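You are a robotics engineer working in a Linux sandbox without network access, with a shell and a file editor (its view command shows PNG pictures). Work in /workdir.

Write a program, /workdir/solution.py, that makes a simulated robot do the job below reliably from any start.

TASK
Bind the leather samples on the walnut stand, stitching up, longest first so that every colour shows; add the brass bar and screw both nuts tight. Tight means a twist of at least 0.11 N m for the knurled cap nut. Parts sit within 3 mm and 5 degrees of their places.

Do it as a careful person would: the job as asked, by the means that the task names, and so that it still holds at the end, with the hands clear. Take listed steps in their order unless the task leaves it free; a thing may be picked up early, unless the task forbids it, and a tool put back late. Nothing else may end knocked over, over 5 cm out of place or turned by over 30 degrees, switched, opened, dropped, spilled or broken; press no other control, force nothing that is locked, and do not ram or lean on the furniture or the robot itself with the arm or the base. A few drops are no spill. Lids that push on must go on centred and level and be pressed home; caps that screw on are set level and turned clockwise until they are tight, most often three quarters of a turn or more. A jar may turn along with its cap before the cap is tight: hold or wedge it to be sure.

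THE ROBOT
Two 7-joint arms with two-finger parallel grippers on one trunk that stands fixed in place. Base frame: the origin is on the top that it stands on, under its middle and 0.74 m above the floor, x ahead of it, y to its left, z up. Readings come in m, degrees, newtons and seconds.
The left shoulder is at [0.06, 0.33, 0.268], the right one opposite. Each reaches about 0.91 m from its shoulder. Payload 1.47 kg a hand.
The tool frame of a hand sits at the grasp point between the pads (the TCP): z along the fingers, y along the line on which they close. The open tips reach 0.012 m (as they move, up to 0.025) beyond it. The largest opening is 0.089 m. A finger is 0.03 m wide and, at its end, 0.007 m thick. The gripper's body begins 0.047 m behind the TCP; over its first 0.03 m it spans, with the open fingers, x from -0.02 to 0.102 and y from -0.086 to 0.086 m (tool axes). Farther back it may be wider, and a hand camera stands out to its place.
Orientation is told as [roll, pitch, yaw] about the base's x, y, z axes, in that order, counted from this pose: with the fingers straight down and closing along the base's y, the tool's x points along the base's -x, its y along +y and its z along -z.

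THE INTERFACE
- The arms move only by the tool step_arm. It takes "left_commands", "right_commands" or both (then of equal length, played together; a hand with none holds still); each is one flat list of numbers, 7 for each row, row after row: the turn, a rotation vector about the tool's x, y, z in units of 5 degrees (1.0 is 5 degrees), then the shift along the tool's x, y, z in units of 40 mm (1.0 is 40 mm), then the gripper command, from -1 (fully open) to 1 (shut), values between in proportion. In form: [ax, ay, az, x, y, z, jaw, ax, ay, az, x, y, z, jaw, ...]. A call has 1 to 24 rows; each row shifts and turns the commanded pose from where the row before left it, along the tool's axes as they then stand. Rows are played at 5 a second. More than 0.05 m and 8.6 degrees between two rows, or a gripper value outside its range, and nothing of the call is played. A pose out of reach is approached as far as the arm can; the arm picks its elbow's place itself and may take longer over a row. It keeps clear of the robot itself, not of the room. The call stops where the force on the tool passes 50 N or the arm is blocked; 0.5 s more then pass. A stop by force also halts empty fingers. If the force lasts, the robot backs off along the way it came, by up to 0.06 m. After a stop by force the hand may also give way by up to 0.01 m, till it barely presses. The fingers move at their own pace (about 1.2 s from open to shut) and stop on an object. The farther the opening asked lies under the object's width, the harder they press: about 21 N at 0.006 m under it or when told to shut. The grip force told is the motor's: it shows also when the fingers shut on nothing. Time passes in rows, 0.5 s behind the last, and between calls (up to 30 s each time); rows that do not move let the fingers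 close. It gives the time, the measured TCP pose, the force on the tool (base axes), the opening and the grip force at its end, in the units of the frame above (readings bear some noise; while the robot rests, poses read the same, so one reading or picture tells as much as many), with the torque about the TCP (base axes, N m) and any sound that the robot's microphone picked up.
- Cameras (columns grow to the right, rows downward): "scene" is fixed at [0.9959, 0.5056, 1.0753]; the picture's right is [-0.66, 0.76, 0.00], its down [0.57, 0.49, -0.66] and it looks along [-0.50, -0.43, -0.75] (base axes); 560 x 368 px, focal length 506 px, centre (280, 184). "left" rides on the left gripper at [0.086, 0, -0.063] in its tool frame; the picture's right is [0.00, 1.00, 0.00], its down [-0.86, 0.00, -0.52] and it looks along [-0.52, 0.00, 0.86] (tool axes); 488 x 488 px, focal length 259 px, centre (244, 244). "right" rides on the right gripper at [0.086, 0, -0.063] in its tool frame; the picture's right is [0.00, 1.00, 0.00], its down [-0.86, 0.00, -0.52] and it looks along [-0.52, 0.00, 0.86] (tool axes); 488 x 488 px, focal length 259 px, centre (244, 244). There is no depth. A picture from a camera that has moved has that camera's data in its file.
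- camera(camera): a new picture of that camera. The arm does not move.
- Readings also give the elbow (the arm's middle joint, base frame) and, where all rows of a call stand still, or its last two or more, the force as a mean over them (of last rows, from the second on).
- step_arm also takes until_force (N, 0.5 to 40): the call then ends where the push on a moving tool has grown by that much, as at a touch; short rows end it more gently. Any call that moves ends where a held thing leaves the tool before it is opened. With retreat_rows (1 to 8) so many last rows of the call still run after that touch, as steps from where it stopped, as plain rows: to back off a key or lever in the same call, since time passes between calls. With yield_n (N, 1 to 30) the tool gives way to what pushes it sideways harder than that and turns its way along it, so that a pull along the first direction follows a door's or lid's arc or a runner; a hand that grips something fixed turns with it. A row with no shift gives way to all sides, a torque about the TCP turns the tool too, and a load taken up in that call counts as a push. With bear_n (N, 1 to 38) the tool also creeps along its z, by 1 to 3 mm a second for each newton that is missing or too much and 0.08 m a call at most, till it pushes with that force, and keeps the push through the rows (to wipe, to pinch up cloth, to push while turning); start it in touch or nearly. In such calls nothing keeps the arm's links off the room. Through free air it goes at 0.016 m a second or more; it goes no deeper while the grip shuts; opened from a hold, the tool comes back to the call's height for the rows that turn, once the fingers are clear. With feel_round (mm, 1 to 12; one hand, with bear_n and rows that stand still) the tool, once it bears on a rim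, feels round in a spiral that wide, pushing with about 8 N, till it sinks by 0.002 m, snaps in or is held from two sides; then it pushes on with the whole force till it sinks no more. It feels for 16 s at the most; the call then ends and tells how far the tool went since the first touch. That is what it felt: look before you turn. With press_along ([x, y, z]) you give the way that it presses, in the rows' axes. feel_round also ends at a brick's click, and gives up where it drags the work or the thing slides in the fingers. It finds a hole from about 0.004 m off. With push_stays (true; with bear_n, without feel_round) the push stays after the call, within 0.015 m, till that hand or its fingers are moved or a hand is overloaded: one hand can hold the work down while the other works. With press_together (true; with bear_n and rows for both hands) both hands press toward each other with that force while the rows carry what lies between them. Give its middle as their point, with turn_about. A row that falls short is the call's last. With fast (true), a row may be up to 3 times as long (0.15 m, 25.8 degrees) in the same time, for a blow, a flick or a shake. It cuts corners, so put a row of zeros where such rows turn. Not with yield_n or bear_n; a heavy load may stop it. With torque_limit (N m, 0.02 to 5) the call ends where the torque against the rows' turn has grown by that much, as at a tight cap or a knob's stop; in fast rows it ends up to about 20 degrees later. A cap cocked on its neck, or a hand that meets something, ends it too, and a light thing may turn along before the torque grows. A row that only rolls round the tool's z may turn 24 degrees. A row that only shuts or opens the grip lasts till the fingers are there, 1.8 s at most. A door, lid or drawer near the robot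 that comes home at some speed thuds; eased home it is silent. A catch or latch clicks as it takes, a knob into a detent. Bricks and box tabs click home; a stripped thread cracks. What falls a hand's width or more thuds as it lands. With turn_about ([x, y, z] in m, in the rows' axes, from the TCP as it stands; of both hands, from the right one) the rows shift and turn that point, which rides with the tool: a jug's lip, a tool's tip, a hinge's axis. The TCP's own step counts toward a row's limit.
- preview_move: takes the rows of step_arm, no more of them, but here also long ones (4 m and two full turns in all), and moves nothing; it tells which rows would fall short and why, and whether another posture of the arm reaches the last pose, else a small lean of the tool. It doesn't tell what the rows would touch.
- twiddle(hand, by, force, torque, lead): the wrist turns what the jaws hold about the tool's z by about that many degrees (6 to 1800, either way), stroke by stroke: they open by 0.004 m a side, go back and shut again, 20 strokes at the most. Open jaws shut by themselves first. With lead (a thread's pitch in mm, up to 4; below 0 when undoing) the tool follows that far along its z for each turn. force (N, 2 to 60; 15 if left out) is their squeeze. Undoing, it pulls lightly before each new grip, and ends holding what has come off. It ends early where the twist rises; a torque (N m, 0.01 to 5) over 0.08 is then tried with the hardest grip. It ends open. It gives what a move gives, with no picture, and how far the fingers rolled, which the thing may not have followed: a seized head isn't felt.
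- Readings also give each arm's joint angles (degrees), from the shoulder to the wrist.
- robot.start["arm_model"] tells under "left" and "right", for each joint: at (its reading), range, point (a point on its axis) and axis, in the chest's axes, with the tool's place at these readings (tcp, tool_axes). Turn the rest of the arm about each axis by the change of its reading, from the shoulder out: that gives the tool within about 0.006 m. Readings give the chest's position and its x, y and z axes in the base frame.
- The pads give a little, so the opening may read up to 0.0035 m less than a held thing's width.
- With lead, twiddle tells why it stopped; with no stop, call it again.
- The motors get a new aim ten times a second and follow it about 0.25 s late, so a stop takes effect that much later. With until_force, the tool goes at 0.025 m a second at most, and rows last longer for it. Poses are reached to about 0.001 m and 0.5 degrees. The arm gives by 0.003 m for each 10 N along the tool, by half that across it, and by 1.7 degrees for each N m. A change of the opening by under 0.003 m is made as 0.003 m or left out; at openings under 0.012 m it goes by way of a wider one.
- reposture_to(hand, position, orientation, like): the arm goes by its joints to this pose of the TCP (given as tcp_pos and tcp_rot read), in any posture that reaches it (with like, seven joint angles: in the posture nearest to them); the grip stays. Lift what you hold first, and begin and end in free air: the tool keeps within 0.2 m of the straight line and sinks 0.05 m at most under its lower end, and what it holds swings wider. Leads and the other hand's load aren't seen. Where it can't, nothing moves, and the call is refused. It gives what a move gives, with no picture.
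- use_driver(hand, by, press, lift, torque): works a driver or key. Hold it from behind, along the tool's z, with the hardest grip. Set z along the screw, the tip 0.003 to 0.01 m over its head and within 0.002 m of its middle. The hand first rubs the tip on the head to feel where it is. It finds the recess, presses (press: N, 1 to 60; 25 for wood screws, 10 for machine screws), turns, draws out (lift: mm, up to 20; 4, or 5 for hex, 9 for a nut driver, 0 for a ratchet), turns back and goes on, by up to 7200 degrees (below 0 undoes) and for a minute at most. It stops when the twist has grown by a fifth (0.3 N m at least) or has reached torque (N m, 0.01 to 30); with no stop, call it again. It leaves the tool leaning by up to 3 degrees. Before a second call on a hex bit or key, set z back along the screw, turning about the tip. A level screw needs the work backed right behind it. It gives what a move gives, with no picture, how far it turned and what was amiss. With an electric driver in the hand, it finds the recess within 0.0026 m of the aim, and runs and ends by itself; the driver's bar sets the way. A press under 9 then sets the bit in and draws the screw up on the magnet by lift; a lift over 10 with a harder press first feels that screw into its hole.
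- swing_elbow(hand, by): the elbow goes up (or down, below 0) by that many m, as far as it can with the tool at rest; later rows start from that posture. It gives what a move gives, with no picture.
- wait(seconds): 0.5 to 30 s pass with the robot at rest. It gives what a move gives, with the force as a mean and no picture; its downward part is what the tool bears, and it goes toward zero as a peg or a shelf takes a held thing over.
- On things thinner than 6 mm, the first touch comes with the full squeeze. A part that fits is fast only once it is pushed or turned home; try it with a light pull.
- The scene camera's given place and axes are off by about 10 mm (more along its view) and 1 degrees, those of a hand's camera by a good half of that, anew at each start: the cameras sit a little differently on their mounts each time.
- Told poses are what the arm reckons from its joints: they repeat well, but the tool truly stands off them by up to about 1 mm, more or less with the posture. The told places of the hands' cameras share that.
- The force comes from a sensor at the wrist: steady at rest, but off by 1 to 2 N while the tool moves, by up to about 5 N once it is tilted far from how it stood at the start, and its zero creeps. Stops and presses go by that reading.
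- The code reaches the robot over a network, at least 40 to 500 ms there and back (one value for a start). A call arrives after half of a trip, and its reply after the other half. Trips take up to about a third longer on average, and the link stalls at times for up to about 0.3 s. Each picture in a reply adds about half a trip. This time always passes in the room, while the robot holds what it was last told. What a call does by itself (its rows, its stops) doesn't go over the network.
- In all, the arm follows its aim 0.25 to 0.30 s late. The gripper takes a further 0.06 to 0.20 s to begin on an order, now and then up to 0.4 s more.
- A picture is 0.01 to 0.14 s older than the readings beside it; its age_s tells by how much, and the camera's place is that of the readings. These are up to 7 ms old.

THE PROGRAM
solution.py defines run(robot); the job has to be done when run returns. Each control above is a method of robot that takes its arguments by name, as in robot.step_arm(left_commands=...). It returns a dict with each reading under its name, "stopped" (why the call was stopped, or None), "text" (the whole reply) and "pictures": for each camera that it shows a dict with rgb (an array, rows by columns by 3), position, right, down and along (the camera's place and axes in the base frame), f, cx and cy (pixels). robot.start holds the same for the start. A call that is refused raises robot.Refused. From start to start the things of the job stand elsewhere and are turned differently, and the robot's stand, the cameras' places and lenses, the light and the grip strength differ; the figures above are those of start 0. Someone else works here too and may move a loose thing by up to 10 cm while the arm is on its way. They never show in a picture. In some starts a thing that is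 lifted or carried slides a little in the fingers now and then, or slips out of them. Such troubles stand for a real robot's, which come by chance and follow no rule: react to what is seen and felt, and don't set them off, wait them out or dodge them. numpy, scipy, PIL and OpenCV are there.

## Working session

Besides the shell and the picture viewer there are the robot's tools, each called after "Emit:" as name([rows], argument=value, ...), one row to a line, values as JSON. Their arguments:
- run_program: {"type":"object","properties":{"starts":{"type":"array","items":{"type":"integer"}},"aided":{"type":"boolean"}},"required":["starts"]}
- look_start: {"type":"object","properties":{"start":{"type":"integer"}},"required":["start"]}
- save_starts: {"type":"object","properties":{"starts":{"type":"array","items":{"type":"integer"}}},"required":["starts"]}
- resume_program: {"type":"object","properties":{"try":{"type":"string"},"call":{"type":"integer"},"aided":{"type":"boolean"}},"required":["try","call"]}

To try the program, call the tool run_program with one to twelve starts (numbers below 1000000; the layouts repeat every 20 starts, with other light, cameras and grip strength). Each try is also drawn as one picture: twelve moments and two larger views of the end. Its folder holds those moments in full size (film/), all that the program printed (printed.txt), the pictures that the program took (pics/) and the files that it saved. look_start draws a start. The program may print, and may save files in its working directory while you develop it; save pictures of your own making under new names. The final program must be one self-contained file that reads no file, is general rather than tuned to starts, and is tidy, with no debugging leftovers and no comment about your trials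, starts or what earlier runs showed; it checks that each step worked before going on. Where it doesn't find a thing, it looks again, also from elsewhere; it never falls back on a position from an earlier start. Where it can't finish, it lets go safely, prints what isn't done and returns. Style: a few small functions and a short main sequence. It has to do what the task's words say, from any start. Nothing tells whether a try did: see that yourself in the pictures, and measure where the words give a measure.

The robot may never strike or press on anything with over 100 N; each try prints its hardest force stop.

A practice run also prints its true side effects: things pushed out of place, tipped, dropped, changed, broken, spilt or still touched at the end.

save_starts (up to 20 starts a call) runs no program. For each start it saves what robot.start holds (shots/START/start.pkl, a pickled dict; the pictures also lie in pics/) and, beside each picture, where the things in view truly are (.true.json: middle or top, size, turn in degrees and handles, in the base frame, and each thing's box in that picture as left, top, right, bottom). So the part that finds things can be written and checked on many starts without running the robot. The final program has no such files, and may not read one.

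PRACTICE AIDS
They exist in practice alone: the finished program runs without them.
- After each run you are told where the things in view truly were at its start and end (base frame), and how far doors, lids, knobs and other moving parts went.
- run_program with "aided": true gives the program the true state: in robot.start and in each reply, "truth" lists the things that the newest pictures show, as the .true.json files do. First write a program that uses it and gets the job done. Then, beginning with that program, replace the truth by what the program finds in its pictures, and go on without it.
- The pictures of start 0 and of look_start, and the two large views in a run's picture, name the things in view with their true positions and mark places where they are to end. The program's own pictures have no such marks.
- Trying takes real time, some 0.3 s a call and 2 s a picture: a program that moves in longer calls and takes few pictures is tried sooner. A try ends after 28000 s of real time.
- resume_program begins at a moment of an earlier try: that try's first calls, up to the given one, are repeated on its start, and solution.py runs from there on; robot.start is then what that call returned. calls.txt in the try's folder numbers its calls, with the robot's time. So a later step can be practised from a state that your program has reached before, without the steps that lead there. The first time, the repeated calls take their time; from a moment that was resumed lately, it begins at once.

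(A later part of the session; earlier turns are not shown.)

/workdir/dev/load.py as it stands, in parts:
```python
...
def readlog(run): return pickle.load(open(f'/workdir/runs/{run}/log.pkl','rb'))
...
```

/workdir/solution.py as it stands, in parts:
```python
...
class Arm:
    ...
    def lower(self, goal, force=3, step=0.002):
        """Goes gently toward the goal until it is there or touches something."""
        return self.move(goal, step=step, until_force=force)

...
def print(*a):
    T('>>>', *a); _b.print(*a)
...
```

Emit:
run_program(starts=[140,143,131,144,146,150,152,153,155,156,157,154], aided=true)

```text
start 140: the program ran to its end; ended at 1415 s after 826 calls; force stops 0; side effects: none; picture: runs/054_start140/film.png
truly, at the start (base frame, m): walnut sample stand middle [0.293, 0.058, 0.044], turned 94.0 degrees; black leather sample middle [0.254, 0.242, 0.019], turned 91.0 degrees; red leather sample middle [0.253, -0.066, 0.019], turned 86.0 degrees; blue leather sample middle [0.235, -0.229, 0.019], turned 86.0 degrees; brown leather sample middle [0.238, 0.16, 0.019], turned 91.0 degrees; green leather sample middle [0.23, -0.146, 0.019], turned 86.0 degrees; orange leather sample middle [0.394, -0.159, 0.019], turned 86.0 degrees; grey leather sample middle [0.401, 0.162, 0.019], turned 91.0 degrees; yellow leather sample middle [0.397, -0.241, 0.019], turned 86.0 degrees; pink leather sample middle [0.414, -0.078, 0.019], turned 86.0 degrees; cream leather sample middle [0.414, 0.244, 0.019], turned 91.0 degrees; brass binding bar middle [0.095, 0.075, 0.004], turned 69.0 degrees; knurled cap nut middle [0.445, 0.375, 0.009], turned 2.0 degrees; knurled cap nut middle [0.389, 0.367, 0.009], turned 173.0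 degrees; short divider middle [0.391, -0.328, 0.025], turned -180.0 degrees; short divider middle [0.391, -0.37, 0.025], turned -180.0 degrees
truly, at the end (base frame, m): walnut sample stand middle [0.293, 0.058, 0.044], turned 93.0 degrees; black leather sample middle [0.289, 0.058, 0.022], turned 93.0 degrees; red leather sample middle [0.284, 0.058, 0.026], turned 93.0 degrees; blue leather sample middle [0.279, 0.058, 0.031], turned 93.0 degrees; brown leather sample middle [0.273, 0.057, 0.036], turned 93.0 degrees; green leather sample middle [0.267, 0.058, 0.041], turned 93.0 degrees; orange leather sample middle [0.262, 0.057, 0.046], turned 93.0 degrees; grey leather sample middle [0.257, 0.057, 0.051], turned 93.0 degrees; yellow leather sample middle [0.251, 0.057, 0.056], turned 93.0 degrees; pink leather sample middle [0.246, 0.056, 0.061], turned 93.0 degrees; cream leather sample middle [0.241, 0.056, 0.066], turned 92.0 degrees; brass binding bar middle [0.228, 0.055, 0.073], turned 92.0 degrees; knurled cap nut middle [0.229, 0.037, 0.084], turned -17.0 degrees; knurled cap nut middle [0.227, 0.073, 0.084], turned -9.0 degrees; long divider middle [0.416, -0.62, 0.025], turned 90.0 degrees; letter a type middle [0.287, 0.523, 0.02], turned 90.0 degrees
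The samples are bound and both nuts are tight.

start 143: the program ran to its end; ended at 1581 s after 879 calls; force stops 0; side effects: none; picture: runs/054_start143/film.png
truly, at the start (base frame, m): walnut sample stand middle [0.244, 0.055, 0.044], turned 88.0 degrees; black leather sample middle [0.228, 0.245, 0.019], turned 90.0 degrees; red leather sample middle [0.214, -0.062, 0.019], turned 84.0 degrees; blue leather sample middle [0.193, -0.225, 0.019], turned 84.0 degrees; brown leather sample middle [0.211, 0.163, 0.019], turned 90.0 degrees; green leather sample middle [0.19, -0.142, 0.019], turned 84.0 degrees; orange leather sample middle [0.353, -0.158, 0.019], turned 84.0 degrees; grey leather sample middle [0.375, 0.163, 0.019], turned 90.0 degrees; yellow leather sample middle [0.354, -0.24, 0.019], turned 84.0 degrees; pink leather sample middle [0.375, -0.077, 0.019], turned 84.0 degrees; cream leather sample middle [0.388, 0.245, 0.019], turned 90.0 degrees; brass binding bar middle [0.315, 0.321, 0.012], turned 127.0 degrees; knurled cap nut middle [0.461, 0.348, 0.007], turned -21.0 degrees; knurled cap nut middle [0.095, 0.175, 0.007], turned 69.0 degrees; short divider middle [0.391, -0.328, 0.025], turned -180.0 degrees; short divider middle [0.391, -0.37, 0.025], turned -180.0 degrees
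truly, at the end (base frame, m): walnut sample stand middle [0.243, 0.055, 0.044], turned 88.0 degrees; black leather sample middle [0.239, 0.056, 0.022], turned 88.0 degrees; red leather sample middle [0.234, 0.056, 0.026], turned 88.0 degrees; blue leather sample middle [0.228, 0.056, 0.031], turned 88.0 degrees; brown leather sample middle [0.223, 0.056, 0.036], turned 88.0 degrees; green leather sample middle [0.217, 0.056, 0.041], turned 87.0 degrees; orange leather sample middle [0.212, 0.056, 0.046], turned 87.0 degrees; grey leather sample middle [0.207, 0.056, 0.051], turned 87.0 degrees; yellow leather sample middle [0.202, 0.056, 0.056], turned 87.0 degrees; pink leather sample middle [0.195, 0.057, 0.061], turned 87.0 degrees; cream leather sample middle [0.191, 0.057, 0.066], turned 87.0 degrees; brass binding bar middle [0.178, 0.058, 0.073], turned -92.0 degrees; knurled cap nut middle [0.177, 0.04, 0.084], turned 153.0 degrees; knurled cap nut middle [0.178, 0.076, 0.084], turned -119.0 degrees; long divider middle [0.416, -0.62, 0.025], turned 90.0 degrees; letter n type middle [0.287, 0.577, 0.02], turned 90.0 degrees
Trouble: sample 7 slipped out of the fingers.
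The samples are bound and both nuts are tight.

start 131: the program ran to its end; ended at 1299 s after 778 calls; force stops 0; side effects: none; picture: runs/054_start131/film.png
truly, at the start (base frame, m): walnut sample stand middle [0.231, 0.046, 0.044], turned 87.0 degrees; black leather sample middle [0.228, 0.245, 0.019], turned 90.0 degrees; red leather sample middle [0.229, -0.074, 0.019], turned 94.0 degrees; blue leather sample middle [0.236, -0.238, 0.019], turned 94.0 degrees; brown leather sample middle [0.211, 0.163, 0.019], turned 90.0 degrees; green leather sample middle [0.219, -0.157, 0.019], turned 94.0 degrees; orange leather sample middle [0.383, -0.145, 0.019], turned 94.0 degrees; grey leather sample middle [0.375, 0.163, 0.019], turned 90.0 degrees; yellow leather sample middle [0.398, -0.226, 0.019], turned 94.0 degrees; pink leather sample middle [0.39, -0.062, 0.019], turned 94.0 degrees; cream leather sample middle [0.388, 0.245, 0.019], turned 90.0 degrees; brass binding bar middle [0.177, 0.347, 0.012], turned -178.0 degrees; knurled cap nut middle [0.019, 0.188, 0.007], turned 101.0 degrees; knurled cap nut middle [0.419, 0.324, 0.015], turned 160.0 degrees; short divider middle [0.391, -0.328, 0.025], turned -180.0 degrees; short divider middle [0.391, -0.37, 0.025], turned -180.0 degrees
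truly, at the end (base frame, m): walnut sample stand middle [0.23, 0.046, 0.044], turned 87.0 degrees; black leather sample middle [0.227, 0.046, 0.022], turned 88.0 degrees; red leather sample middle [0.222, 0.047, 0.026], turned 88.0 degrees; blue leather sample middle [0.216, 0.046, 0.031], turned 88.0 degrees; brown leather sample middle [0.21, 0.047, 0.036], turned 88.0 degrees; green leather sample middle [0.204, 0.046, 0.041], turned 88.0 degrees; orange leather sample middle [0.199, 0.046, 0.046], turned 88.0 degrees; grey leather sample middle [0.193, 0.048, 0.051], turned 88.0 degrees; yellow leather sample middle [0.189, 0.048, 0.056], turned 88.0 degrees; pink leather sample middle [0.182, 0.048, 0.061], turned 88.0 degrees; cream leather sample middle [0.178, 0.048, 0.066], turned 89.0 degrees; brass binding bar middle [0.166, 0.048, 0.073], turned -93.0 degrees; knurled cap nut middle [0.166, 0.066, 0.084], turned -80.0 degrees; knurled cap nut middle [0.164, 0.03, 0.084], turned 101.0 degrees; long divider middle [0.416, -0.62, 0.025], turned 90.0 degrees; long divider stand middle [0.416, -0.62, 0.009], turned 90.0 degrees
The samples are bound and both nuts are tight.

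start 144: the program ran to its end; ended at 1259 s after 782 calls; force stops 0; side effects: none; picture: runs/054_start144/film.png
truly, at the start (base frame, m): walnut sample stand middle [0.231, 0.046, 0.044], turned 93.0 degrees; black leather sample middle [0.24, 0.234, 0.019], turned 91.0 degrees; red leather sample middle [0.185, -0.081, 0.019], turned 91.0 degrees; blue leather sample middle [0.184, -0.245, 0.019], turned 91.0 degrees; brown leather sample middle [0.224, 0.152, 0.019], turned 91.0 degrees; green leather sample middle [0.171, -0.163, 0.019], turned 91.0 degrees; orange leather sample middle [0.336, -0.159, 0.019], turned 91.0 degrees; grey leather sample middle [0.388, 0.153, 0.019], turned 91.0 degrees; yellow leather sample middle [0.347, -0.241, 0.019], turned 91.0 degrees; pink leather sample middle [0.347, -0.077, 0.019], turned 91.0 degrees; cream leather sample middle [0.401, 0.235, 0.019], turned 91.0 degrees; brass binding bar middle [0.453, 0.318, 0.012], turned 75.0 degrees; knurled cap nut middle [0.164, 0.325, 0.015], turned -30.0 degrees; knurled cap nut middle [0.328, 0.367, 0.007], turned 134.0 degrees; short divider middle [0.391, -0.328, 0.025], turned -180.0 degrees; short divider middle [0.391, -0.37, 0.025], turned -180.0 degrees
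truly, at the end (base frame, m): walnut sample stand middle [0.23, 0.047, 0.044], turned 92.0 degrees; black leather sample middle [0.227, 0.047, 0.022], turned 92.0 degrees; red leather sample middle [0.222, 0.047, 0.026], turned 92.0 degrees; blue leather sample middle [0.217, 0.047, 0.031], turned 92.0 degrees; brown leather sample middle [0.211, 0.046, 0.036], turned 92.0 degrees; green leather sample middle [0.205, 0.047, 0.041], turned 93.0 degrees; orange leather sample middle [0.2, 0.047, 0.046], turned 93.0 degrees; grey leather sample middle [0.194, 0.046, 0.051], turned 92.0 degrees; yellow leather sample middle [0.189, 0.047, 0.056], turned 92.0 degrees; pink leather sample middle [0.183, 0.046, 0.061], turned 92.0 degrees; cream leather sample middle [0.178, 0.045, 0.066], turned 93.0 degrees; brass binding bar middle [0.165, 0.045, 0.073], turned -89.0 degrees; knurled cap nut middle [0.165, 0.063, 0.084], turned -169.0 degrees; knurled cap nut middle [0.166, 0.027, 0.084], turned 51.0 degrees; long divider middle [0.416, -0.62, 0.025], turned 90.0 degrees; letter n type middle [0.287, 0.577, 0.02], turned 90.0 degrees
The samples are bound and both nuts are tight.

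start 146: the program ran to its end; ended at 1312 s after 810 calls; force stops 0; side effects: none; picture: runs/054_start146/film.png
truly, at the start (base frame, m): walnut sample stand middle [0.23, 0.065, 0.044], turned 90.0 degrees; black leather sample middle [0.228, 0.245, 0.019], turned 90.0 degrees; red leather sample middle [0.242, -0.072, 0.019], turned 90.0 degrees; blue leather sample middle [0.237, -0.236, 0.019], turned 90.0 degrees; brown leather sample middle [0.211, 0.163, 0.019], turned 90.0 degrees; green leather sample middle [0.226, -0.154, 0.019], turned 90.0 degrees; orange leather sample middle [0.39, -0.154, 0.019], turned 90.0 degrees; grey leather sample middle [0.375, 0.163, 0.019], turned 90.0 degrees; yellow leather sample middle [0.399, -0.236, 0.019], turned 90.0 degrees; pink leather sample middle [0.404, -0.072, 0.019], turned 90.0 degrees; cream leather sample middle [0.388, 0.245, 0.019], turned 90.0 degrees; brass binding bar middle [0.467, 0.295, 0.004], turned 93.0 degrees; knurled cap nut middle [0.292, 0.371, 0.009], turned -5.0 degrees; knurled cap nut middle [0.249, 0.303, 0.015], turned 179.0 degrees; short divider middle [0.391, -0.328, 0.025], turned -180.0 degrees; short divider middle [0.391, -0.37, 0.025], turned -180.0 degrees
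truly, at the end (base frame, m): walnut sample stand middle [0.228, 0.065, 0.044], turned 89.0 degrees; black leather sample middle [0.225, 0.065, 0.022], turned 89.0 degrees; red leather sample middle [0.22, 0.065, 0.026], turned 89.0 degrees; blue leather sample middle [0.214, 0.065, 0.031], turned 89.0 degrees; brown leather sample middle [0.209, 0.065, 0.036], turned 89.0 degrees; green leather sample middle [0.203, 0.065, 0.041], turned 90.0 degrees; orange leather sample middle [0.197, 0.065, 0.046], turned 89.0 degrees; grey leather sample middle [0.192, 0.065, 0.051], turned 90.0 degrees; yellow leather sample middle [0.186, 0.065, 0.056], turned 90.0 degrees; pink leather sample middle [0.181, 0.065, 0.061], turned 90.0 degrees; cream leather sample middle [0.176, 0.065, 0.066], turned 89.0 degrees; brass binding bar middle [0.163, 0.065, 0.073], turned -91.0 degrees; knurled cap nut middle [0.163, 0.047, 0.084], turned -125.0 degrees; knurled cap nut middle [0.164, 0.083, 0.084], turned 142.0 degrees; long divider middle [0.416, -0.62, 0.025], turned 90.0 degrees; letter n type middle [0.287, 0.577, 0.02], turned 90.0 degrees
Trouble: something is in the way of the fingers at the first nut.
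The samples are bound and both nuts are tight.

start 150: the program ran to its end; ended at 1540 s after 799 calls; force stops 0; side effects: none; picture: runs/054_start150/film.png
truly, at the start (base frame, m): walnut sample stand middle [0.302, 0.06, 0.044], turned 89.0 degrees; black leather sample middle [0.252, 0.242, 0.019], turned 91.0 degrees; red leather sample middle [0.217, -0.08, 0.019], turned 90.0 degrees; blue leather sample middle [0.211, -0.244, 0.019], turned 90.0 degrees; brown leather sample middle [0.237, 0.16, 0.019], turned 91.0 degrees; green leather sample middle [0.2, -0.162, 0.019], turned 90.0 degrees; orange leather sample middle [0.365, -0.162, 0.019], turned 90.0 degrees; grey leather sample middle [0.401, 0.163, 0.019], turned 91.0 degrees; yellow leather sample middle [0.374, -0.244, 0.019], turned 90.0 degrees; pink leather sample middle [0.379, -0.081, 0.019], turned 90.0 degrees; cream leather sample middle [0.413, 0.245, 0.019], turned 91.0 degrees; brass binding bar middle [0.176, 0.319, 0.012], turned 152.0 degrees; knurled cap nut middle [0.092, 0.057, 0.007], turned -71.0 degrees; knurled cap nut middle [0.436, 0.375, 0.009], turned 179.0 degrees; short divider middle [0.391, -0.328, 0.025], turned -180.0 degrees; short divider middle [0.391, -0.37, 0.025], turned -180.0 degrees
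truly, at the end (base frame, m): walnut sample stand middle [0.302, 0.061, 0.044], turned 88.0 degrees; black leather sample middle [0.299, 0.061, 0.022], turned 88.0 degrees; red leather sample middle [0.294, 0.061, 0.026], turned 89.0 degrees; blue leather sample middle [0.288, 0.061, 0.031], turned 89.0 degrees; brown leather sample middle [0.283, 0.061, 0.036], turned 88.0 degrees; green leather sample middle [0.277, 0.062, 0.041], turned 88.0 degrees; orange leather sample middle [0.271, 0.062, 0.046], turned 88.0 degrees; grey leather sample middle [0.266, 0.062, 0.051], turned 88.0 degrees; yellow leather sample middle [0.26, 0.062, 0.056], turned 88.0 degrees; pink leather sample middle [0.256, 0.062, 0.061], turned 89.0 degrees; cream leather sample middle [0.25, 0.062, 0.066], turned 88.0 degrees; brass binding bar middle [0.238, 0.063, 0.073], turned -91.0 degrees; knurled cap nut middle [0.238, 0.081, 0.084], turned -76.0 degrees; knurled cap nut middle [0.237, 0.045, 0.084], turned 115.0 degrees; long divider middle [0.416, -0.62, 0.025], turned 90.0 degrees; letter n type middle [0.287, 0.577, 0.02], turned 90.0 degrees
The samples are bound and both nuts are tight.

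start 152: the program ran to its end; ended at 1597 s after 992 calls; force stops 0; side effects: none; picture: runs/054_start152/film.png
truly, at the start (base frame, m): walnut sample stand middle [0.314, 0.044, 0.044], turned 90.0 degrees; black leather sample middle [0.228, 0.245, 0.019], turned 90.0 degrees; red leather sample middle [0.248, -0.075, 0.019], turned 85.0 degrees; blue leather sample middle [0.23, -0.238, 0.019], turned 85.0 degrees; brown leather sample middle [0.212, 0.163, 0.019], turned 90.0 degrees; green leather sample middle [0.225, -0.156, 0.019], turned 85.0 degrees; orange leather sample middle [0.389, -0.169, 0.019], turned 85.0 degrees; grey leather sample middle [0.375, 0.163, 0.019], turned 90.0 degrees; yellow leather sample middle [0.392, -0.251, 0.019], turned 85.0 degrees; pink leather sample middle [0.409, -0.088, 0.019], turned 85.0 degrees; cream leather sample middle [0.389, 0.245, 0.019], turned 90.0 degrees; brass binding bar middle [0.25, 0.385, 0.008], turned 92.0 degrees; knurled cap nut middle [0.165, 0.028, 0.007], turned -68.0 degrees; knurled cap nut middle [0.442, 0.051, 0.007], turned 50.0 degrees; short divider middle [0.391, -0.328, 0.025], turned -180.0 degrees; short divider middle [0.391, -0.37, 0.025], turned -180.0 degrees
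truly, at the end (base frame, m): walnut sample stand middle [0.313, 0.044, 0.044], turned 91.0 degrees; black leather sample middle [0.309, 0.044, 0.022], turned 91.0 degrees; red leather sample middle [0.305, 0.044, 0.026], turned 91.0 degrees; blue leather sample middle [0.299, 0.044, 0.031], turned 91.0 degrees; brown leather sample middle [0.293, 0.044, 0.036], turned 91.0 degrees; green leather sample middle [0.288, 0.044, 0.041], turned 91.0 degrees; orange leather sample middle [0.282, 0.043, 0.046], turned 90.0 degrees; grey leather sample middle [0.277, 0.043, 0.051], turned 90.0 degrees; yellow leather sample middle [0.271, 0.043, 0.056], turned 90.0 degrees; pink leather sample middle [0.267, 0.043, 0.061], turned 90.0 degrees; cream leather sample middle [0.26, 0.044, 0.066], turned 91.0 degrees; brass binding bar middle [0.248, 0.043, 0.073], turned -89.0 degrees; knurled cap nut middle [0.248, 0.061, 0.084], turned 89.0 degrees; knurled cap nut middle [0.248, 0.025, 0.084], turned -30.0 degrees; long divider middle [0.416, -0.62, 0.025], turned 90.0 degrees; long divider stand middle [0.416, -0.62, 0.009], turned 90.0 degrees
Trouble: the second nut slipped out of the fingers.
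Trouble: the second nut slipped out of the fingers.
The samples are bound and both nuts are tight.

start 153: the program ran to its end; ended at 1275 s after 799 calls; force stops 0; side effects: none; picture: runs/054_start153/film.png
truly, at the start (base frame, m): walnut sample stand middle [0.32, 0.062, 0.044], turned 86.0 degrees; black leather sample middle [0.228, 0.245, 0.019], turned 90.0 degrees; red leather sample middle [0.186, -0.054, 0.019], turned 88.0 degrees; blue leather sample middle [0.175, -0.218, 0.019], turned 88.0 degrees; brown leather sample middle [0.211, 0.163, 0.019], turned 90.0 degrees; green leather sample middle [0.166, -0.136, 0.019], turned 88.0 degrees; orange leather sample middle [0.331, -0.141, 0.019], turned 88.0 degrees; grey leather sample middle [0.375, 0.163, 0.019], turned 90.0 degrees; yellow leather sample middle [0.337, -0.224, 0.019], turned 88.0 degrees; pink leather sample middle [0.347, -0.06, 0.019], turned 88.0 degrees; cream leather sample middle [0.388, 0.245, 0.019], turned 90.0 degrees; brass binding bar middle [0.201, 0.327, 0.012], turned 90.0 degrees; knurled cap nut middle [0.334, 0.239, 0.015], turned 20.0 degrees; knurled cap nut middle [0.302, 0.374, 0.007], turned -174.0 degrees; short divider middle [0.391, -0.328, 0.025], turned -180.0 degrees; short divider middle [0.391, -0.37, 0.025], turned -180.0 degrees
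truly, at the end (base frame, m): walnut sample stand middle [0.32, 0.063, 0.044], turned 86.0 degrees; black leather sample middle [0.316, 0.063, 0.022], turned 85.0 degrees; red leather sample middle [0.311, 0.063, 0.026], turned 85.0 degrees; blue leather sample middle [0.305, 0.064, 0.031], turned 86.0 degrees; brown leather sample middle [0.301, 0.064, 0.036], turned 86.0 degrees; green leather sample middle [0.295, 0.064, 0.041], turned 85.0 degrees; orange leather sample middle [0.289, 0.064, 0.046], turned 86.0 degrees; grey leather sample middle [0.284, 0.065, 0.051], turned 86.0 degrees; yellow leather sample middle [0.279, 0.065, 0.056], turned 85.0 degrees; pink leather sample middle [0.273, 0.065, 0.061], turned 84.0 degrees; cream leather sample middle [0.267, 0.066, 0.066], turned 86.0 degrees; brass binding bar middle [0.255, 0.067, 0.073], turned -94.0 degrees; knurled cap nut middle [0.254, 0.049, 0.084], turned -14.0 degrees; knurled cap nut middle [0.256, 0.085, 0.084], turned 89.0 degrees; long divider middle [0.416, -0.62, 0.025], turned 90.0 degrees; letter a type middle [0.287, 0.523, 0.02], turned 90.0 degrees
Trouble: sample 9 slipped out of the fingers.
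The samples are bound and both nuts are tight.

start 155: the program ran to its end; ended at 1108 s after 714 calls; force stops 0; side effects: none; picture: runs/054_start155/film.png
truly, at the start (base frame, m): walnut sample stand middle [0.263, 0.053, 0.044], turned 92.0 degrees; black leather sample middle [0.23, 0.24, 0.019], turned 93.0 degrees; red leather sample middle [0.15, -0.062, 0.019], turned 93.0 degrees; blue leather sample middle [0.153, -0.226, 0.019], turned 93.0 degrees; brown leather sample middle [0.217, 0.157, 0.019], turned 93.0 degrees; green leather sample middle [0.138, -0.145, 0.019], turned 93.0 degrees; orange leather sample middle [0.302, -0.136, 0.019], turned 93.0 degrees; grey leather sample middle [0.381, 0.165, 0.019], turned 93.0 degrees; yellow leather sample middle [0.316, -0.218, 0.019], turned 93.0 degrees; pink leather sample middle [0.312, -0.054, 0.019], turned 93.0 degrees; cream leather sample middle [0.39, 0.248, 0.019], turned 93.0 degrees; brass binding bar middle [0.458, 0.215, 0.011], turned -115.0 degrees; knurled cap nut middle [0.382, 0.317, 0.015], turned -114.0 degrees; knurled cap nut middle [0.446, 0.332, 0.015], turned 10.0 degrees; short divider middle [0.391, -0.328, 0.025], turned -180.0 degrees; red dauber middle [0.281, -0.33, 0.058], turned 90.0 degrees
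truly, at the end (base frame, m): walnut sample stand middle [0.262, 0.054, 0.044], turned 91.0 degrees; black leather sample middle [0.259, 0.053, 0.022], turned 92.0 degrees; red leather sample middle [0.253, 0.054, 0.026], turned 91.0 degrees; blue leather sample middle [0.247, 0.054, 0.031], turned 91.0 degrees; brown leather sample middle [0.241, 0.054, 0.036], turned 91.0 degrees; green leather sample middle [0.236, 0.053, 0.041], turned 91.0 degrees; orange leather sample middle [0.231, 0.053, 0.046], turned 91.0 degrees; grey leather sample middle [0.226, 0.052, 0.051], turned 91.0 degrees; yellow leather sample middle [0.22, 0.052, 0.056], turned 92.0 degrees; pink leather sample middle [0.215, 0.053, 0.061], turned 91.0 degrees; cream leather sample middle [0.209, 0.052, 0.066], turned 91.0 degrees; brass binding bar middle [0.196, 0.052, 0.073], turned 91.0 degrees; knurled cap nut middle [0.196, 0.07, 0.084], turned 124.0 degrees; knurled cap nut middle [0.197, 0.034, 0.084], turned -43.0 degrees; long divider middle [0.416, -0.62, 0.025], turned 90.0 degrees; letter n type middle [0.287, 0.577, 0.02], turned 90.0 degrees
The samples are bound and both nuts are tight.

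start 156: the program ran to its end; ended at 1585 s after 936 calls; force stops 0; side effects: none; picture: runs/054_start156/film.png
truly, at the start (base frame, m): walnut sample stand middle [0.284, 0.05, 0.044], turned 87.0 degrees; black leather sample middle [0.252, 0.24, 0.019], turned 91.0 degrees; red leather sample middle [0.25, -0.078, 0.019], turned 90.0 degrees; blue leather sample middle [0.245, -0.242, 0.019], turned 90.0 degrees; brown leather sample middle [0.237, 0.158, 0.019], turned 91.0 degrees; green leather sample middle [0.234, -0.16, 0.019], turned 90.0 degrees; orange leather sample middle [0.398, -0.159, 0.019], turned 90.0 degrees; grey leather sample middle [0.401, 0.162, 0.019], turned 91.0 degrees; yellow leather sample middle [0.408, -0.241, 0.019], turned 90.0 degrees; pink leather sample middle [0.411, -0.077, 0.019], turned 90.0 degrees; cream leather sample middle [0.412, 0.244, 0.019], turned 91.0 degrees; brass binding bar middle [0.103, 0.097, 0.004], turned 170.0 degrees; knurled cap nut middle [0.101, 0.035, 0.007], turned -100.0 degrees; knurled cap nut middle [0.423, 0.013, 0.007], turned 174.0 degrees; short divider middle [0.391, -0.328, 0.025], turned -180.0 degrees; short divider middle [0.391, -0.37, 0.025], turned -180.0 degrees
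truly, at the end (base frame, m): walnut sample stand middle [0.283, 0.049, 0.044], turned 87.0 degrees; black leather sample middle [0.281, 0.049, 0.022], turned 87.0 degrees; red leather sample middle [0.275, 0.05, 0.026], turned 87.0 degrees; blue leather sample middle [0.269, 0.05, 0.031], turned 87.0 degrees; brown leather sample middle [0.263, 0.051, 0.036], turned 86.0 degrees; green leather sample middle [0.259, 0.05, 0.041], turned 86.0 degrees; orange leather sample middle [0.253, 0.05, 0.046], turned 86.0 degrees; grey leather sample middle [0.247, 0.052, 0.051], turned 86.0 degrees; yellow leather sample middle [0.241, 0.051, 0.056], turned 86.0 degrees; pink leather sample middle [0.236, 0.052, 0.061], turned 86.0 degrees; cream leather sample middle [0.231, 0.053, 0.066], turned 87.0 degrees; brass binding bar middle [0.218, 0.053, 0.073], turned -93.0 degrees; knurled cap nut middle [0.219, 0.071, 0.084], turned -124.0 degrees; knurled cap nut middle [0.217, 0.035, 0.084], turned -67.0 degrees; long divider middle [0.416, -0.62, 0.025], turned 90.0 degrees; letter n type middle [0.287, 0.577, 0.02], turned 90.0 degrees
Trouble: sample 8 slipped out of the fingers.
Trouble: the second nut slipped out of the fingers.
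The samples are bound and both nuts are tight.

start 157: the program ran to its end; ended at 1500 s after 909 calls; force stops 0; side effects: none; picture: runs/054_start157/film.png
truly, at the start (base frame, m): walnut sample stand middle [0.272, 0.057, 0.044], turned -93.0 degrees; black leather sample middle [0.231, 0.244, 0.019], turned 89.0 degrees; red leather sample middle [0.233, -0.066, 0.019], turned 87.0 degrees; blue leather sample middle [0.22, -0.229, 0.019], turned 87.0 degrees; brown leather sample middle [0.213, 0.162, 0.019], turned 89.0 degrees; green leather sample middle [0.213, -0.147, 0.019], turned 87.0 degrees; orange leather sample middle [0.377, -0.155, 0.019], turned 87.0 degrees; grey leather sample middle [0.377, 0.16, 0.019], turned 89.0 degrees; yellow leather sample middle [0.382, -0.237, 0.019], turned 87.0 degrees; pink leather sample middle [0.394, -0.073, 0.019], turned 87.0 degrees; cream leather sample middle [0.391, 0.242, 0.019], turned 89.0 degrees; brass binding bar middle [0.371, 0.375, 0.009], turned -151.0 degrees; knurled cap nut middle [0.215, 0.317, 0.015], turned -1.0 degrees; knurled cap nut middle [0.408, 0.009, 0.007], turned 6.0 degrees; short divider middle [0.391, -0.328, 0.025], turned -180.0 degrees; sample board middle [0.299, 0.243, 0.008], turned 89.0 degrees
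truly, at the end (base frame, m): walnut sample stand middle [0.272, 0.057, 0.044], turned -93.0 degrees; black leather sample middle [0.275, 0.056, 0.022], turned -93.0 degrees; red leather sample middle [0.28, 0.056, 0.026], turned -94.0 degrees; blue leather sample middle [0.286, 0.055, 0.031], turned -93.0 degrees; brown leather sample middle [0.291, 0.055, 0.036], turned -93.0 degrees; green leather sample middle [0.296, 0.054, 0.041], turned -93.0 degrees; orange leather sample middle [0.302, 0.053, 0.046], turned -92.0 degrees; grey leather sample middle [0.308, 0.054, 0.051], turned -93.0 degrees; yellow leather sample middle [0.313, 0.054, 0.056], turned -93.0 degrees; pink leather sample middle [0.319, 0.053, 0.061], turned -93.0 degrees; cream leather sample middle [0.323, 0.053, 0.066], turned -94.0 degrees; brass binding bar middle [0.336, 0.053, 0.073], turned 86.0 degrees; knurled cap nut middle [0.335, 0.035, 0.084], turned -129.0 degrees; knurled cap nut middle [0.338, 0.071, 0.084], turned -149.0 degrees; long divider middle [0.416, -0.62, 0.025], turned 90.0 degrees; letter a type middle [0.287, 0.523, 0.02], turned 90.0 degrees
Trouble: sample 7 slipped out of the fingers.
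Trouble: sample 10 slipped out of the fingers.
The samples are bound and both nuts are tight.

start 154: the program ran to its end; ended at 1512 s after 819 calls; force stops 0; side effects: none; picture: runs/054_start154/film.png
truly, at the start (base frame, m): walnut sample stand middle [0.36, 0.049, 0.044], turned -91.0 degrees; black leather sample middle [0.228, 0.245, 0.019], turned 90.0 degrees; red leather sample middle [0.248, -0.074, 0.019], turned 88.0 degrees; blue leather sample middle [0.236, -0.238, 0.019], turned 88.0 degrees; brown leather sample middle [0.211, 0.163, 0.019], turned 90.0 degrees; green leather sample middle [0.228, -0.155, 0.019], turned 88.0 degrees; orange leather sample middle [0.392, -0.161, 0.019], turned 88.0 degrees; grey leather sample middle [0.375, 0.163, 0.019], turned 90.0 degrees; yellow leather sample middle [0.399, -0.244, 0.019], turned 88.0 degrees; pink leather sample middle [0.409, -0.08, 0.019], turned 88.0 degrees; cream leather sample middle [0.388, 0.245, 0.019], turned 90.0 degrees; brass binding bar middle [0.22, 0.38, 0.008], turned 33.0 degrees; knurled cap nut middle [0.47, 0.245, 0.007], turned -143.0 degrees; knurled cap nut middle [0.017, 0.256, 0.007], turned 98.0 degrees; short divider middle [0.391, -0.328, 0.025], turned -180.0 degrees; short divider middle [0.391, -0.37, 0.025], turned -180.0 degrees
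truly, at the end (base frame, m): walnut sample stand middle [0.361, 0.048, 0.044], turned -92.0 degrees; black leather sample middle [0.364, 0.048, 0.022], turned -91.0 degrees; red leather sample middle [0.369, 0.047, 0.026], turned -91.0 degrees; blue leather sample middle [0.375, 0.047, 0.031], turned -91.0 degrees; brown leather sample middle [0.381, 0.047, 0.036], turned -91.0 degrees; green leather sample middle [0.386, 0.047, 0.041], turned -91.0 degrees; orange leather sample middle [0.392, 0.046, 0.046], turned -91.0 degrees; grey leather sample middle [0.397, 0.047, 0.051], turned -91.0 degrees; yellow leather sample middle [0.402, 0.046, 0.056], turned -91.0 degrees; pink leather sample middle [0.408, 0.046, 0.061], turned -91.0 degrees; cream leather sample middle [0.412, 0.046, 0.066], turned -91.0 degrees; brass binding bar middle [0.425, 0.046, 0.073], turned 88.0 degrees; knurled cap nut middle [0.426, 0.064, 0.084], turned -144.0 degrees; knurled cap nut middle [0.425, 0.028, 0.084], turned 33.0 degrees; long divider middle [0.416, -0.62, 0.025], turned 90.0 degrees; long divider stand middle [0.416, -0.62, 0.009], turned 90.0 degrees
The samples are bound and both nuts are tight.
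```

```bash
cd /workdir; cp -r src src_v11; python - <<'E'
import sys,glob,os; sys.path.insert(0,'/workdir')
from dev.load import *
for d in sorted(glob.glob('/workdir/runs/054*')):
    run=os.path.basename(d)
    log=[x for x in readlog(run) if x[0]!='note']
    out='';F=[];last=None
    for i,(n,kw,rep) in enumerate(log):
        if 'torque_limit' in kw:
            s='left' if 'left_commands' in kw else 'right'; F.append(rep[s+'_finger_force'])
            if last is not None and i-last>8: out+=' | '
            last=i
            t=rep[s+'_ft_torque'][2]-log[i-2][2][s+'_ft_torque'][2]
            c='T' if rep['stopped'] else '.' if abs(t)<0.045 else str(min(9,int(abs(t)*100)//2))
            out+=c.lower() if kw['torque_limit']<0.14 else c
    print(run,'F %.1f-%.1f'%(np.percentile(F,10),np.percentile(F,90)),out[:120])
E
./mk.sh final; wc solution.py; cat src/a_geom.py src/b_shapes.py
```

```text
054_start131 F 19.9-24.8 ......................TTT | .....................36TTT
054_start140 F 15.3-18.5 ......................T..T.T | .......................T.TT
054_start143 F 16.5-20.3 ......................T3T3T | ......................24T455t5t
054_start144 F 17.4-21.3 ......................TTT | ......................TT.2T
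054_start146 F 20.6-25.8 ......................TTT | ......................TTT
054_start150 F 20.5-26.1 ......................TTT | ......................TTT
054_start152 F 20.7-26.1 .....................2T.TT | .....................6TTT
054_start153 F 21.2-25.9 ......................TTT | ......................TTT
054_start154 F 21.0-26.0 .....................TTT | ......................TTT
054_start155 F 20.7-25.9 ......................TTT | ......................TTT
054_start156 F 20.4-25.9 .....................3TTT | ......................TTT
054_start157 F 20.8-25.9 ......................TTT | ......................TTT
 1706 10697 85832 solution.py
"""Bind the leather samples on the walnut stand, add the brass bar and screw both nuts tight.

Lengths are in metres, angles in degrees and poses are 4 x 4 matrices. The frame of a sample or
of the bar lies on its top face between the holes, that of the stand on the table between the
posts; x runs toward the free end and z points up. A nut's frame lies in the mouth of its bore.
"""
import collections
import contextlib
import copy
import functools
import itertools

import cv2
import numpy as np
from scipy.optimize import minimize
from scipy.spatial.transform import Rotation

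HOLE_Y, HOLE_RADIUS, HOLE_INSET = 0.018, 0.0034, 0.014
SAMPLE_LENGTHS = np.linspace(0.152, 0.053, 10)
SAMPLE_WIDTH, SAMPLE_THICK, SAMPLE_REST = 0.054, 0.005, 0.021
SEAM_INSET, STITCH_PITCH, STITCHED = 0.004, 0.00365, 2.6
BAR_WIDTH, BAR_THICK = 0.022, 0.008
BOARD_LENGTH, BOARD_WIDTH, BOARD_THICK = 0.31, 0.232, 0.008
STAND_BACK, STAND_FRONT, STAND_HALF, STAND_TOP = -0.0298, 0.1597, 0.0448, 0.0183
POST_TOP, POST_RADIUS, THREAD_RADIUS, THREAD_LENGTH, THREAD_PITCH = 0.0874, 0.0025, 0.0029, 0.010, 0.001
NUT_RADIUS, NUT_HEIGHT, STROKE, TIGHT, FIRM = 0.0085, 0.014, 100, 0.125, 0.15
FULLY_OPEN, FINGER_HALF, PLAY = 0.0888, 0.0162, 0.0125


class Trouble(Exception):
    """A step did not work out."""


class NoWay(Trouble):
    """The hand cannot pass over what stands between it and its goal."""


# ---------------------------------------------------------------- poses and boxes

def pose(rotation=np.eye(3), position=(0, 0, 0)):
    result = np.eye(4)
    result[:3, :3], result[:3, 3] = rotation, position
    return result


def shift(x=0.0, y=0.0, z=0.0):
    return pose(position=(x, y, z))


def turn(x=0.0, y=0.0, z=0.0):
    return pose(cv2.Rodrigues(np.radians([x, y, z]))[0])


def inv(frame):
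    return np.linalg.inv(frame)


def carry(frame, points):
    return np.asarray(points) @ frame[:3, :3].T + frame[:3, 3]


def unit(vectors):
    return vectors / (np.linalg.norm(vectors, axis=-1, keepdims=True) + 1e-12)


def wrap(angle):
    return (angle + 180) % 360 - 180


def turn_between(first, second):
    """The rotation vector from one pose to another, in the axes of the first."""
    return Rotation.from_matrix(first[:3, :3].T @ second[:3, :3]).as_rotvec(degrees=True)


def distance(first, second):
    return np.linalg.norm(first[:3, 3] - second[:3, 3])


def heading(frame):
    return np.degrees(np.arctan2(frame[1, 0], frame[0, 0]))


def tilt(frame):
    return np.degrees(np.arccos(np.clip(frame[2, 2], -1, 1)))


def incline(frame):
    """The tilt of the uppermost face of a box in this frame."""
    return np.degrees(np.arccos(min(abs(frame[2, :3]).max(), 1)))


def lean(frame):
    """The shortest turn that takes the vertical to the frame's z."""
    return unit(np.cross((0, 0, 1), frame[:3, 2] + (1e-9, 0, 0))) * tilt(frame)


def levelled(frame):
    return pose((turn(*-lean(frame)) @ frame)[:3, :3], frame[:3, 3])


HERE, DOWN = np.eye(4), turn(y=180)
TURNED_OVER = shift(z=-SAMPLE_THICK) @ turn(x=180)
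CAMERA = shift(0.086, 0, -0.0635) @ turn(y=-31.13) @ turn(z=90)


class Box:
    def __init__(self, frame, x, y, z):
        low, high = np.sort([x, y, z]).T
        self.frame, self.half = frame @ shift(*(low + high) / 2), (high - low) / 2

    def moved(self, frame, grown=0.0):
        box = copy.copy(self)
        box.frame, box.half = frame @ self.frame, self.half + grown
        return box

    def corners(self):
        return carry(self.frame, self.half * list(itertools.product((-1, 1), repeat=3)))

    def hides(self, eye, points, margin):
        """Which points lie behind the box, seen from the eye."""
        back = inv(self.frame)
        eye = carry(back, eye)
        rays = carry(back, points) - eye + 1e-12
        cuts = np.stack([(side * (self.half + margin) - eye) / rays for side in (-1, 1)])
        enter, leave = cuts.min(0).max(-1), cuts.max(0).min(-1)
        return (enter < leave) & (enter < 1) & (leave > 0)


def headroom(boxes, others, margin=0.0):
    """How far the boxes have to rise to stay clear of the others; below zero, how far they may sink."""
    frames = np.array([(box.frame, other.frame) for box in boxes for other in others])
    halves = np.array([(box.half, other.half) for box in boxes for other in others]).reshape(-1, 6, 1)
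    edges = frames[:, :, :3, :3].transpose(0, 1, 3, 2).reshape(-1, 6, 3)
    crossed = np.cross(edges[:, :3, None], edges[:, None, 3:]).reshape(-1, 9, 3)
    axes = unit(np.concatenate([edges, crossed + (0, 0, 1e-9)], 1))
    apart, slope = axes @ (frames[:, 0] - frames[:, 1])[:, :3, 3:], axes[..., 2:] + 1e-12
    reach = abs(axes @ edges.transpose(0, 2, 1)) @ halves + margin
    enter, leave = np.sort([(-reach - apart) / slope, (reach - apart) / slope], axis=0)
    return np.where(enter.max(1) < leave.min(1), leave.min(1), -1).max()


def lowest(boxes):
    return min(box.corners()[:, 2].min() for box in boxes)


def finger_reach(opening):
    """How far the finger tips stand beyond the TCP; they swing on parallel links."""
    return np.sqrt(0.055 ** 2 - (opening / 2 - 0.0089) ** 2) - 0.0298


@functools.lru_cache
def hand_shape(opening):
    tip, gap = finger_reach(opening), opening / 2
    boxes = [Box(HERE, (0.07, 0.104), (-0.024, 0.024), (-0.12, -0.049)),
             Box(HERE, (-0.02, 0.04), (-0.052, 0.052), (-0.2, -0.047)),
             Box(HERE, (-0.04, 0), (-0.05, 0.05), (-0.2, -0.077)),
             Box(HERE, (-0.058, 0), (-0.03, 0.03), (-0.2, -0.077))]
    for side in (-1, 1):
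        boxes += [Box(HERE, (-half, half), (side * gap, side * (gap + thick)), (tip - 0.1, tip - short))
                  for half, thick, short in ((FINGER_HALF, 0.007, 0), (0.009, 0.013, 0.008), (0.018, 0.03, 0.045), (0.018, 0.041, 0.06))]
    return boxes


def hand_boxes(tool, opening):
    """The hand as boxes, its camera first."""
    return [box.moved(tool) for box in hand_shape(opening)]


# ---------------------------------------------------------------- outlines
# An outline gives, for an eye in the thing's frame, the points and directions of its clear edges.

def line(start, end, spacing=0.003):
    start, end = np.array(start, float), np.array(end, float)
    points = np.linspace(start, end, 2 + int(np.linalg.norm(end - start) / spacing))
    return np.hstack([points, np.tile(unit(end - start), (len(points), 1))])


def arc(centre, radius, first, last, count):
    angles = np.radians(np.linspace(first, last, count))
    cos, sin, zero = np.cos(angles), np.sin(angles), np.zeros(count)
    return np.hstack([centre + radius * np.c_[cos, sin, zero], np.c_[-sin, cos, zero]])


def rim(back, front, half, z, corner):
    """The straight parts of a rectangle with round corners, anticlockwise."""
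    return np.vstack([line((back + corner, -half, z), (front - corner, -half, z), 0.004),
                      line((front, corner - half, z), (front, half - corner, z)),
                      line((front - corner, half, z), (back + corner, half, z), 0.004),
                      line((back, half - corner, z), (back, corner - half, z))])


def slab_edges(top, thick, eye):
    """The upper rim where it stands free, and both rims where the side shows broadly."""
    rays = eye - top[:, :3]
    outward = np.cross(top[:, 3:], (0, 0, 1))
    side = thick * (unit(rays) * outward).sum(1) / np.linalg.norm(rays, axis=1)
    return top[side < 0.001], top[side > 0.012], top[side > 0.012] - (0, 0, thick, 0, 0, 0)


def hole_edges():
    return np.vstack([arc((0, y, 0), HOLE_RADIUS, 0, 340, 18) for y in (-HOLE_Y, HOLE_Y)])


def sample_outline(length):
    top = rim(-HOLE_INSET, length - HOLE_INSET, SAMPLE_WIDTH / 2, 0, 0.007)
    top = top[top[:, 4] < 0.5]
    return lambda eye: np.vstack([hole_edges(), *slab_edges(top, SAMPLE_THICK, eye)[:2]])


def bar_outline(eye):
    free, _, foot = slab_edges(rim(-BAR_WIDTH / 2, BAR_WIDTH / 2, SAMPLE_WIDTH / 2, 0, 0.004), BAR_THICK, eye)
    return np.vstack([hole_edges(), free, foot])


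def board_outline(eye):
    return rim(-BOARD_LENGTH / 2, BOARD_LENGTH / 2, BOARD_WIDTH / 2, BOARD_THICK, 0.004)[::2]


def stand_outline(eye):
    free, _, foot = slab_edges(rim(STAND_BACK, STAND_FRONT, STAND_HALF, STAND_TOP, 0.005), 0.015, eye)
    edges = [free, foot]
    for post in np.array([(0, -HOLE_Y, 0), (0, HOLE_Y, 0)]):
        away = (post - eye) * (1, 1, 0)
        facing = np.degrees(np.arctan2(away[1], away[0]))
        edges.append(arc(post + (0, 0, POST_TOP), 0.002, facing - 30, facing + 30, 5))
        for side in np.cross(unit(away), [(0, 0, 1), (0, 0, -1)]):
            for radius, low, high in ((POST_RADIUS, 0.04, POST_TOP - THREAD_LENGTH - 0.003),
                                      (THREAD_RADIUS, POST_TOP - THREAD_LENGTH + 0.002, POST_TOP - 0.002)):
                edges.append(line(post + radius * side + (0, 0, low), post + radius * side + (0, 0, high)))
    return np.vstack(edges)


def finger_outline(eye):
    tip, edges = finger_reach(FULLY_OPEN), []
    for side in (-1, 1):
        pad = side * (FULLY_OPEN / 2 + 0.00006)
        edges += [line((0.0162, pad + side * 0.0067, tip - 0.004), (0.0162, pad + side * 0.0067, tip - 0.011), 0.0015),
                  line((0.0149, pad + side * 0.003, tip - 0.0017), (0.0149, pad + side * 0.0055, tip - 0.0017), 0.001),
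                  line((-0.009, pad, tip - 0.00185), (0.009, pad, tip - 0.00185)),
                  line((-0.0143, pad, tip - 0.007), (-0.0143, pad, tip - 0.036))]
    return np.vstack(edges)
```

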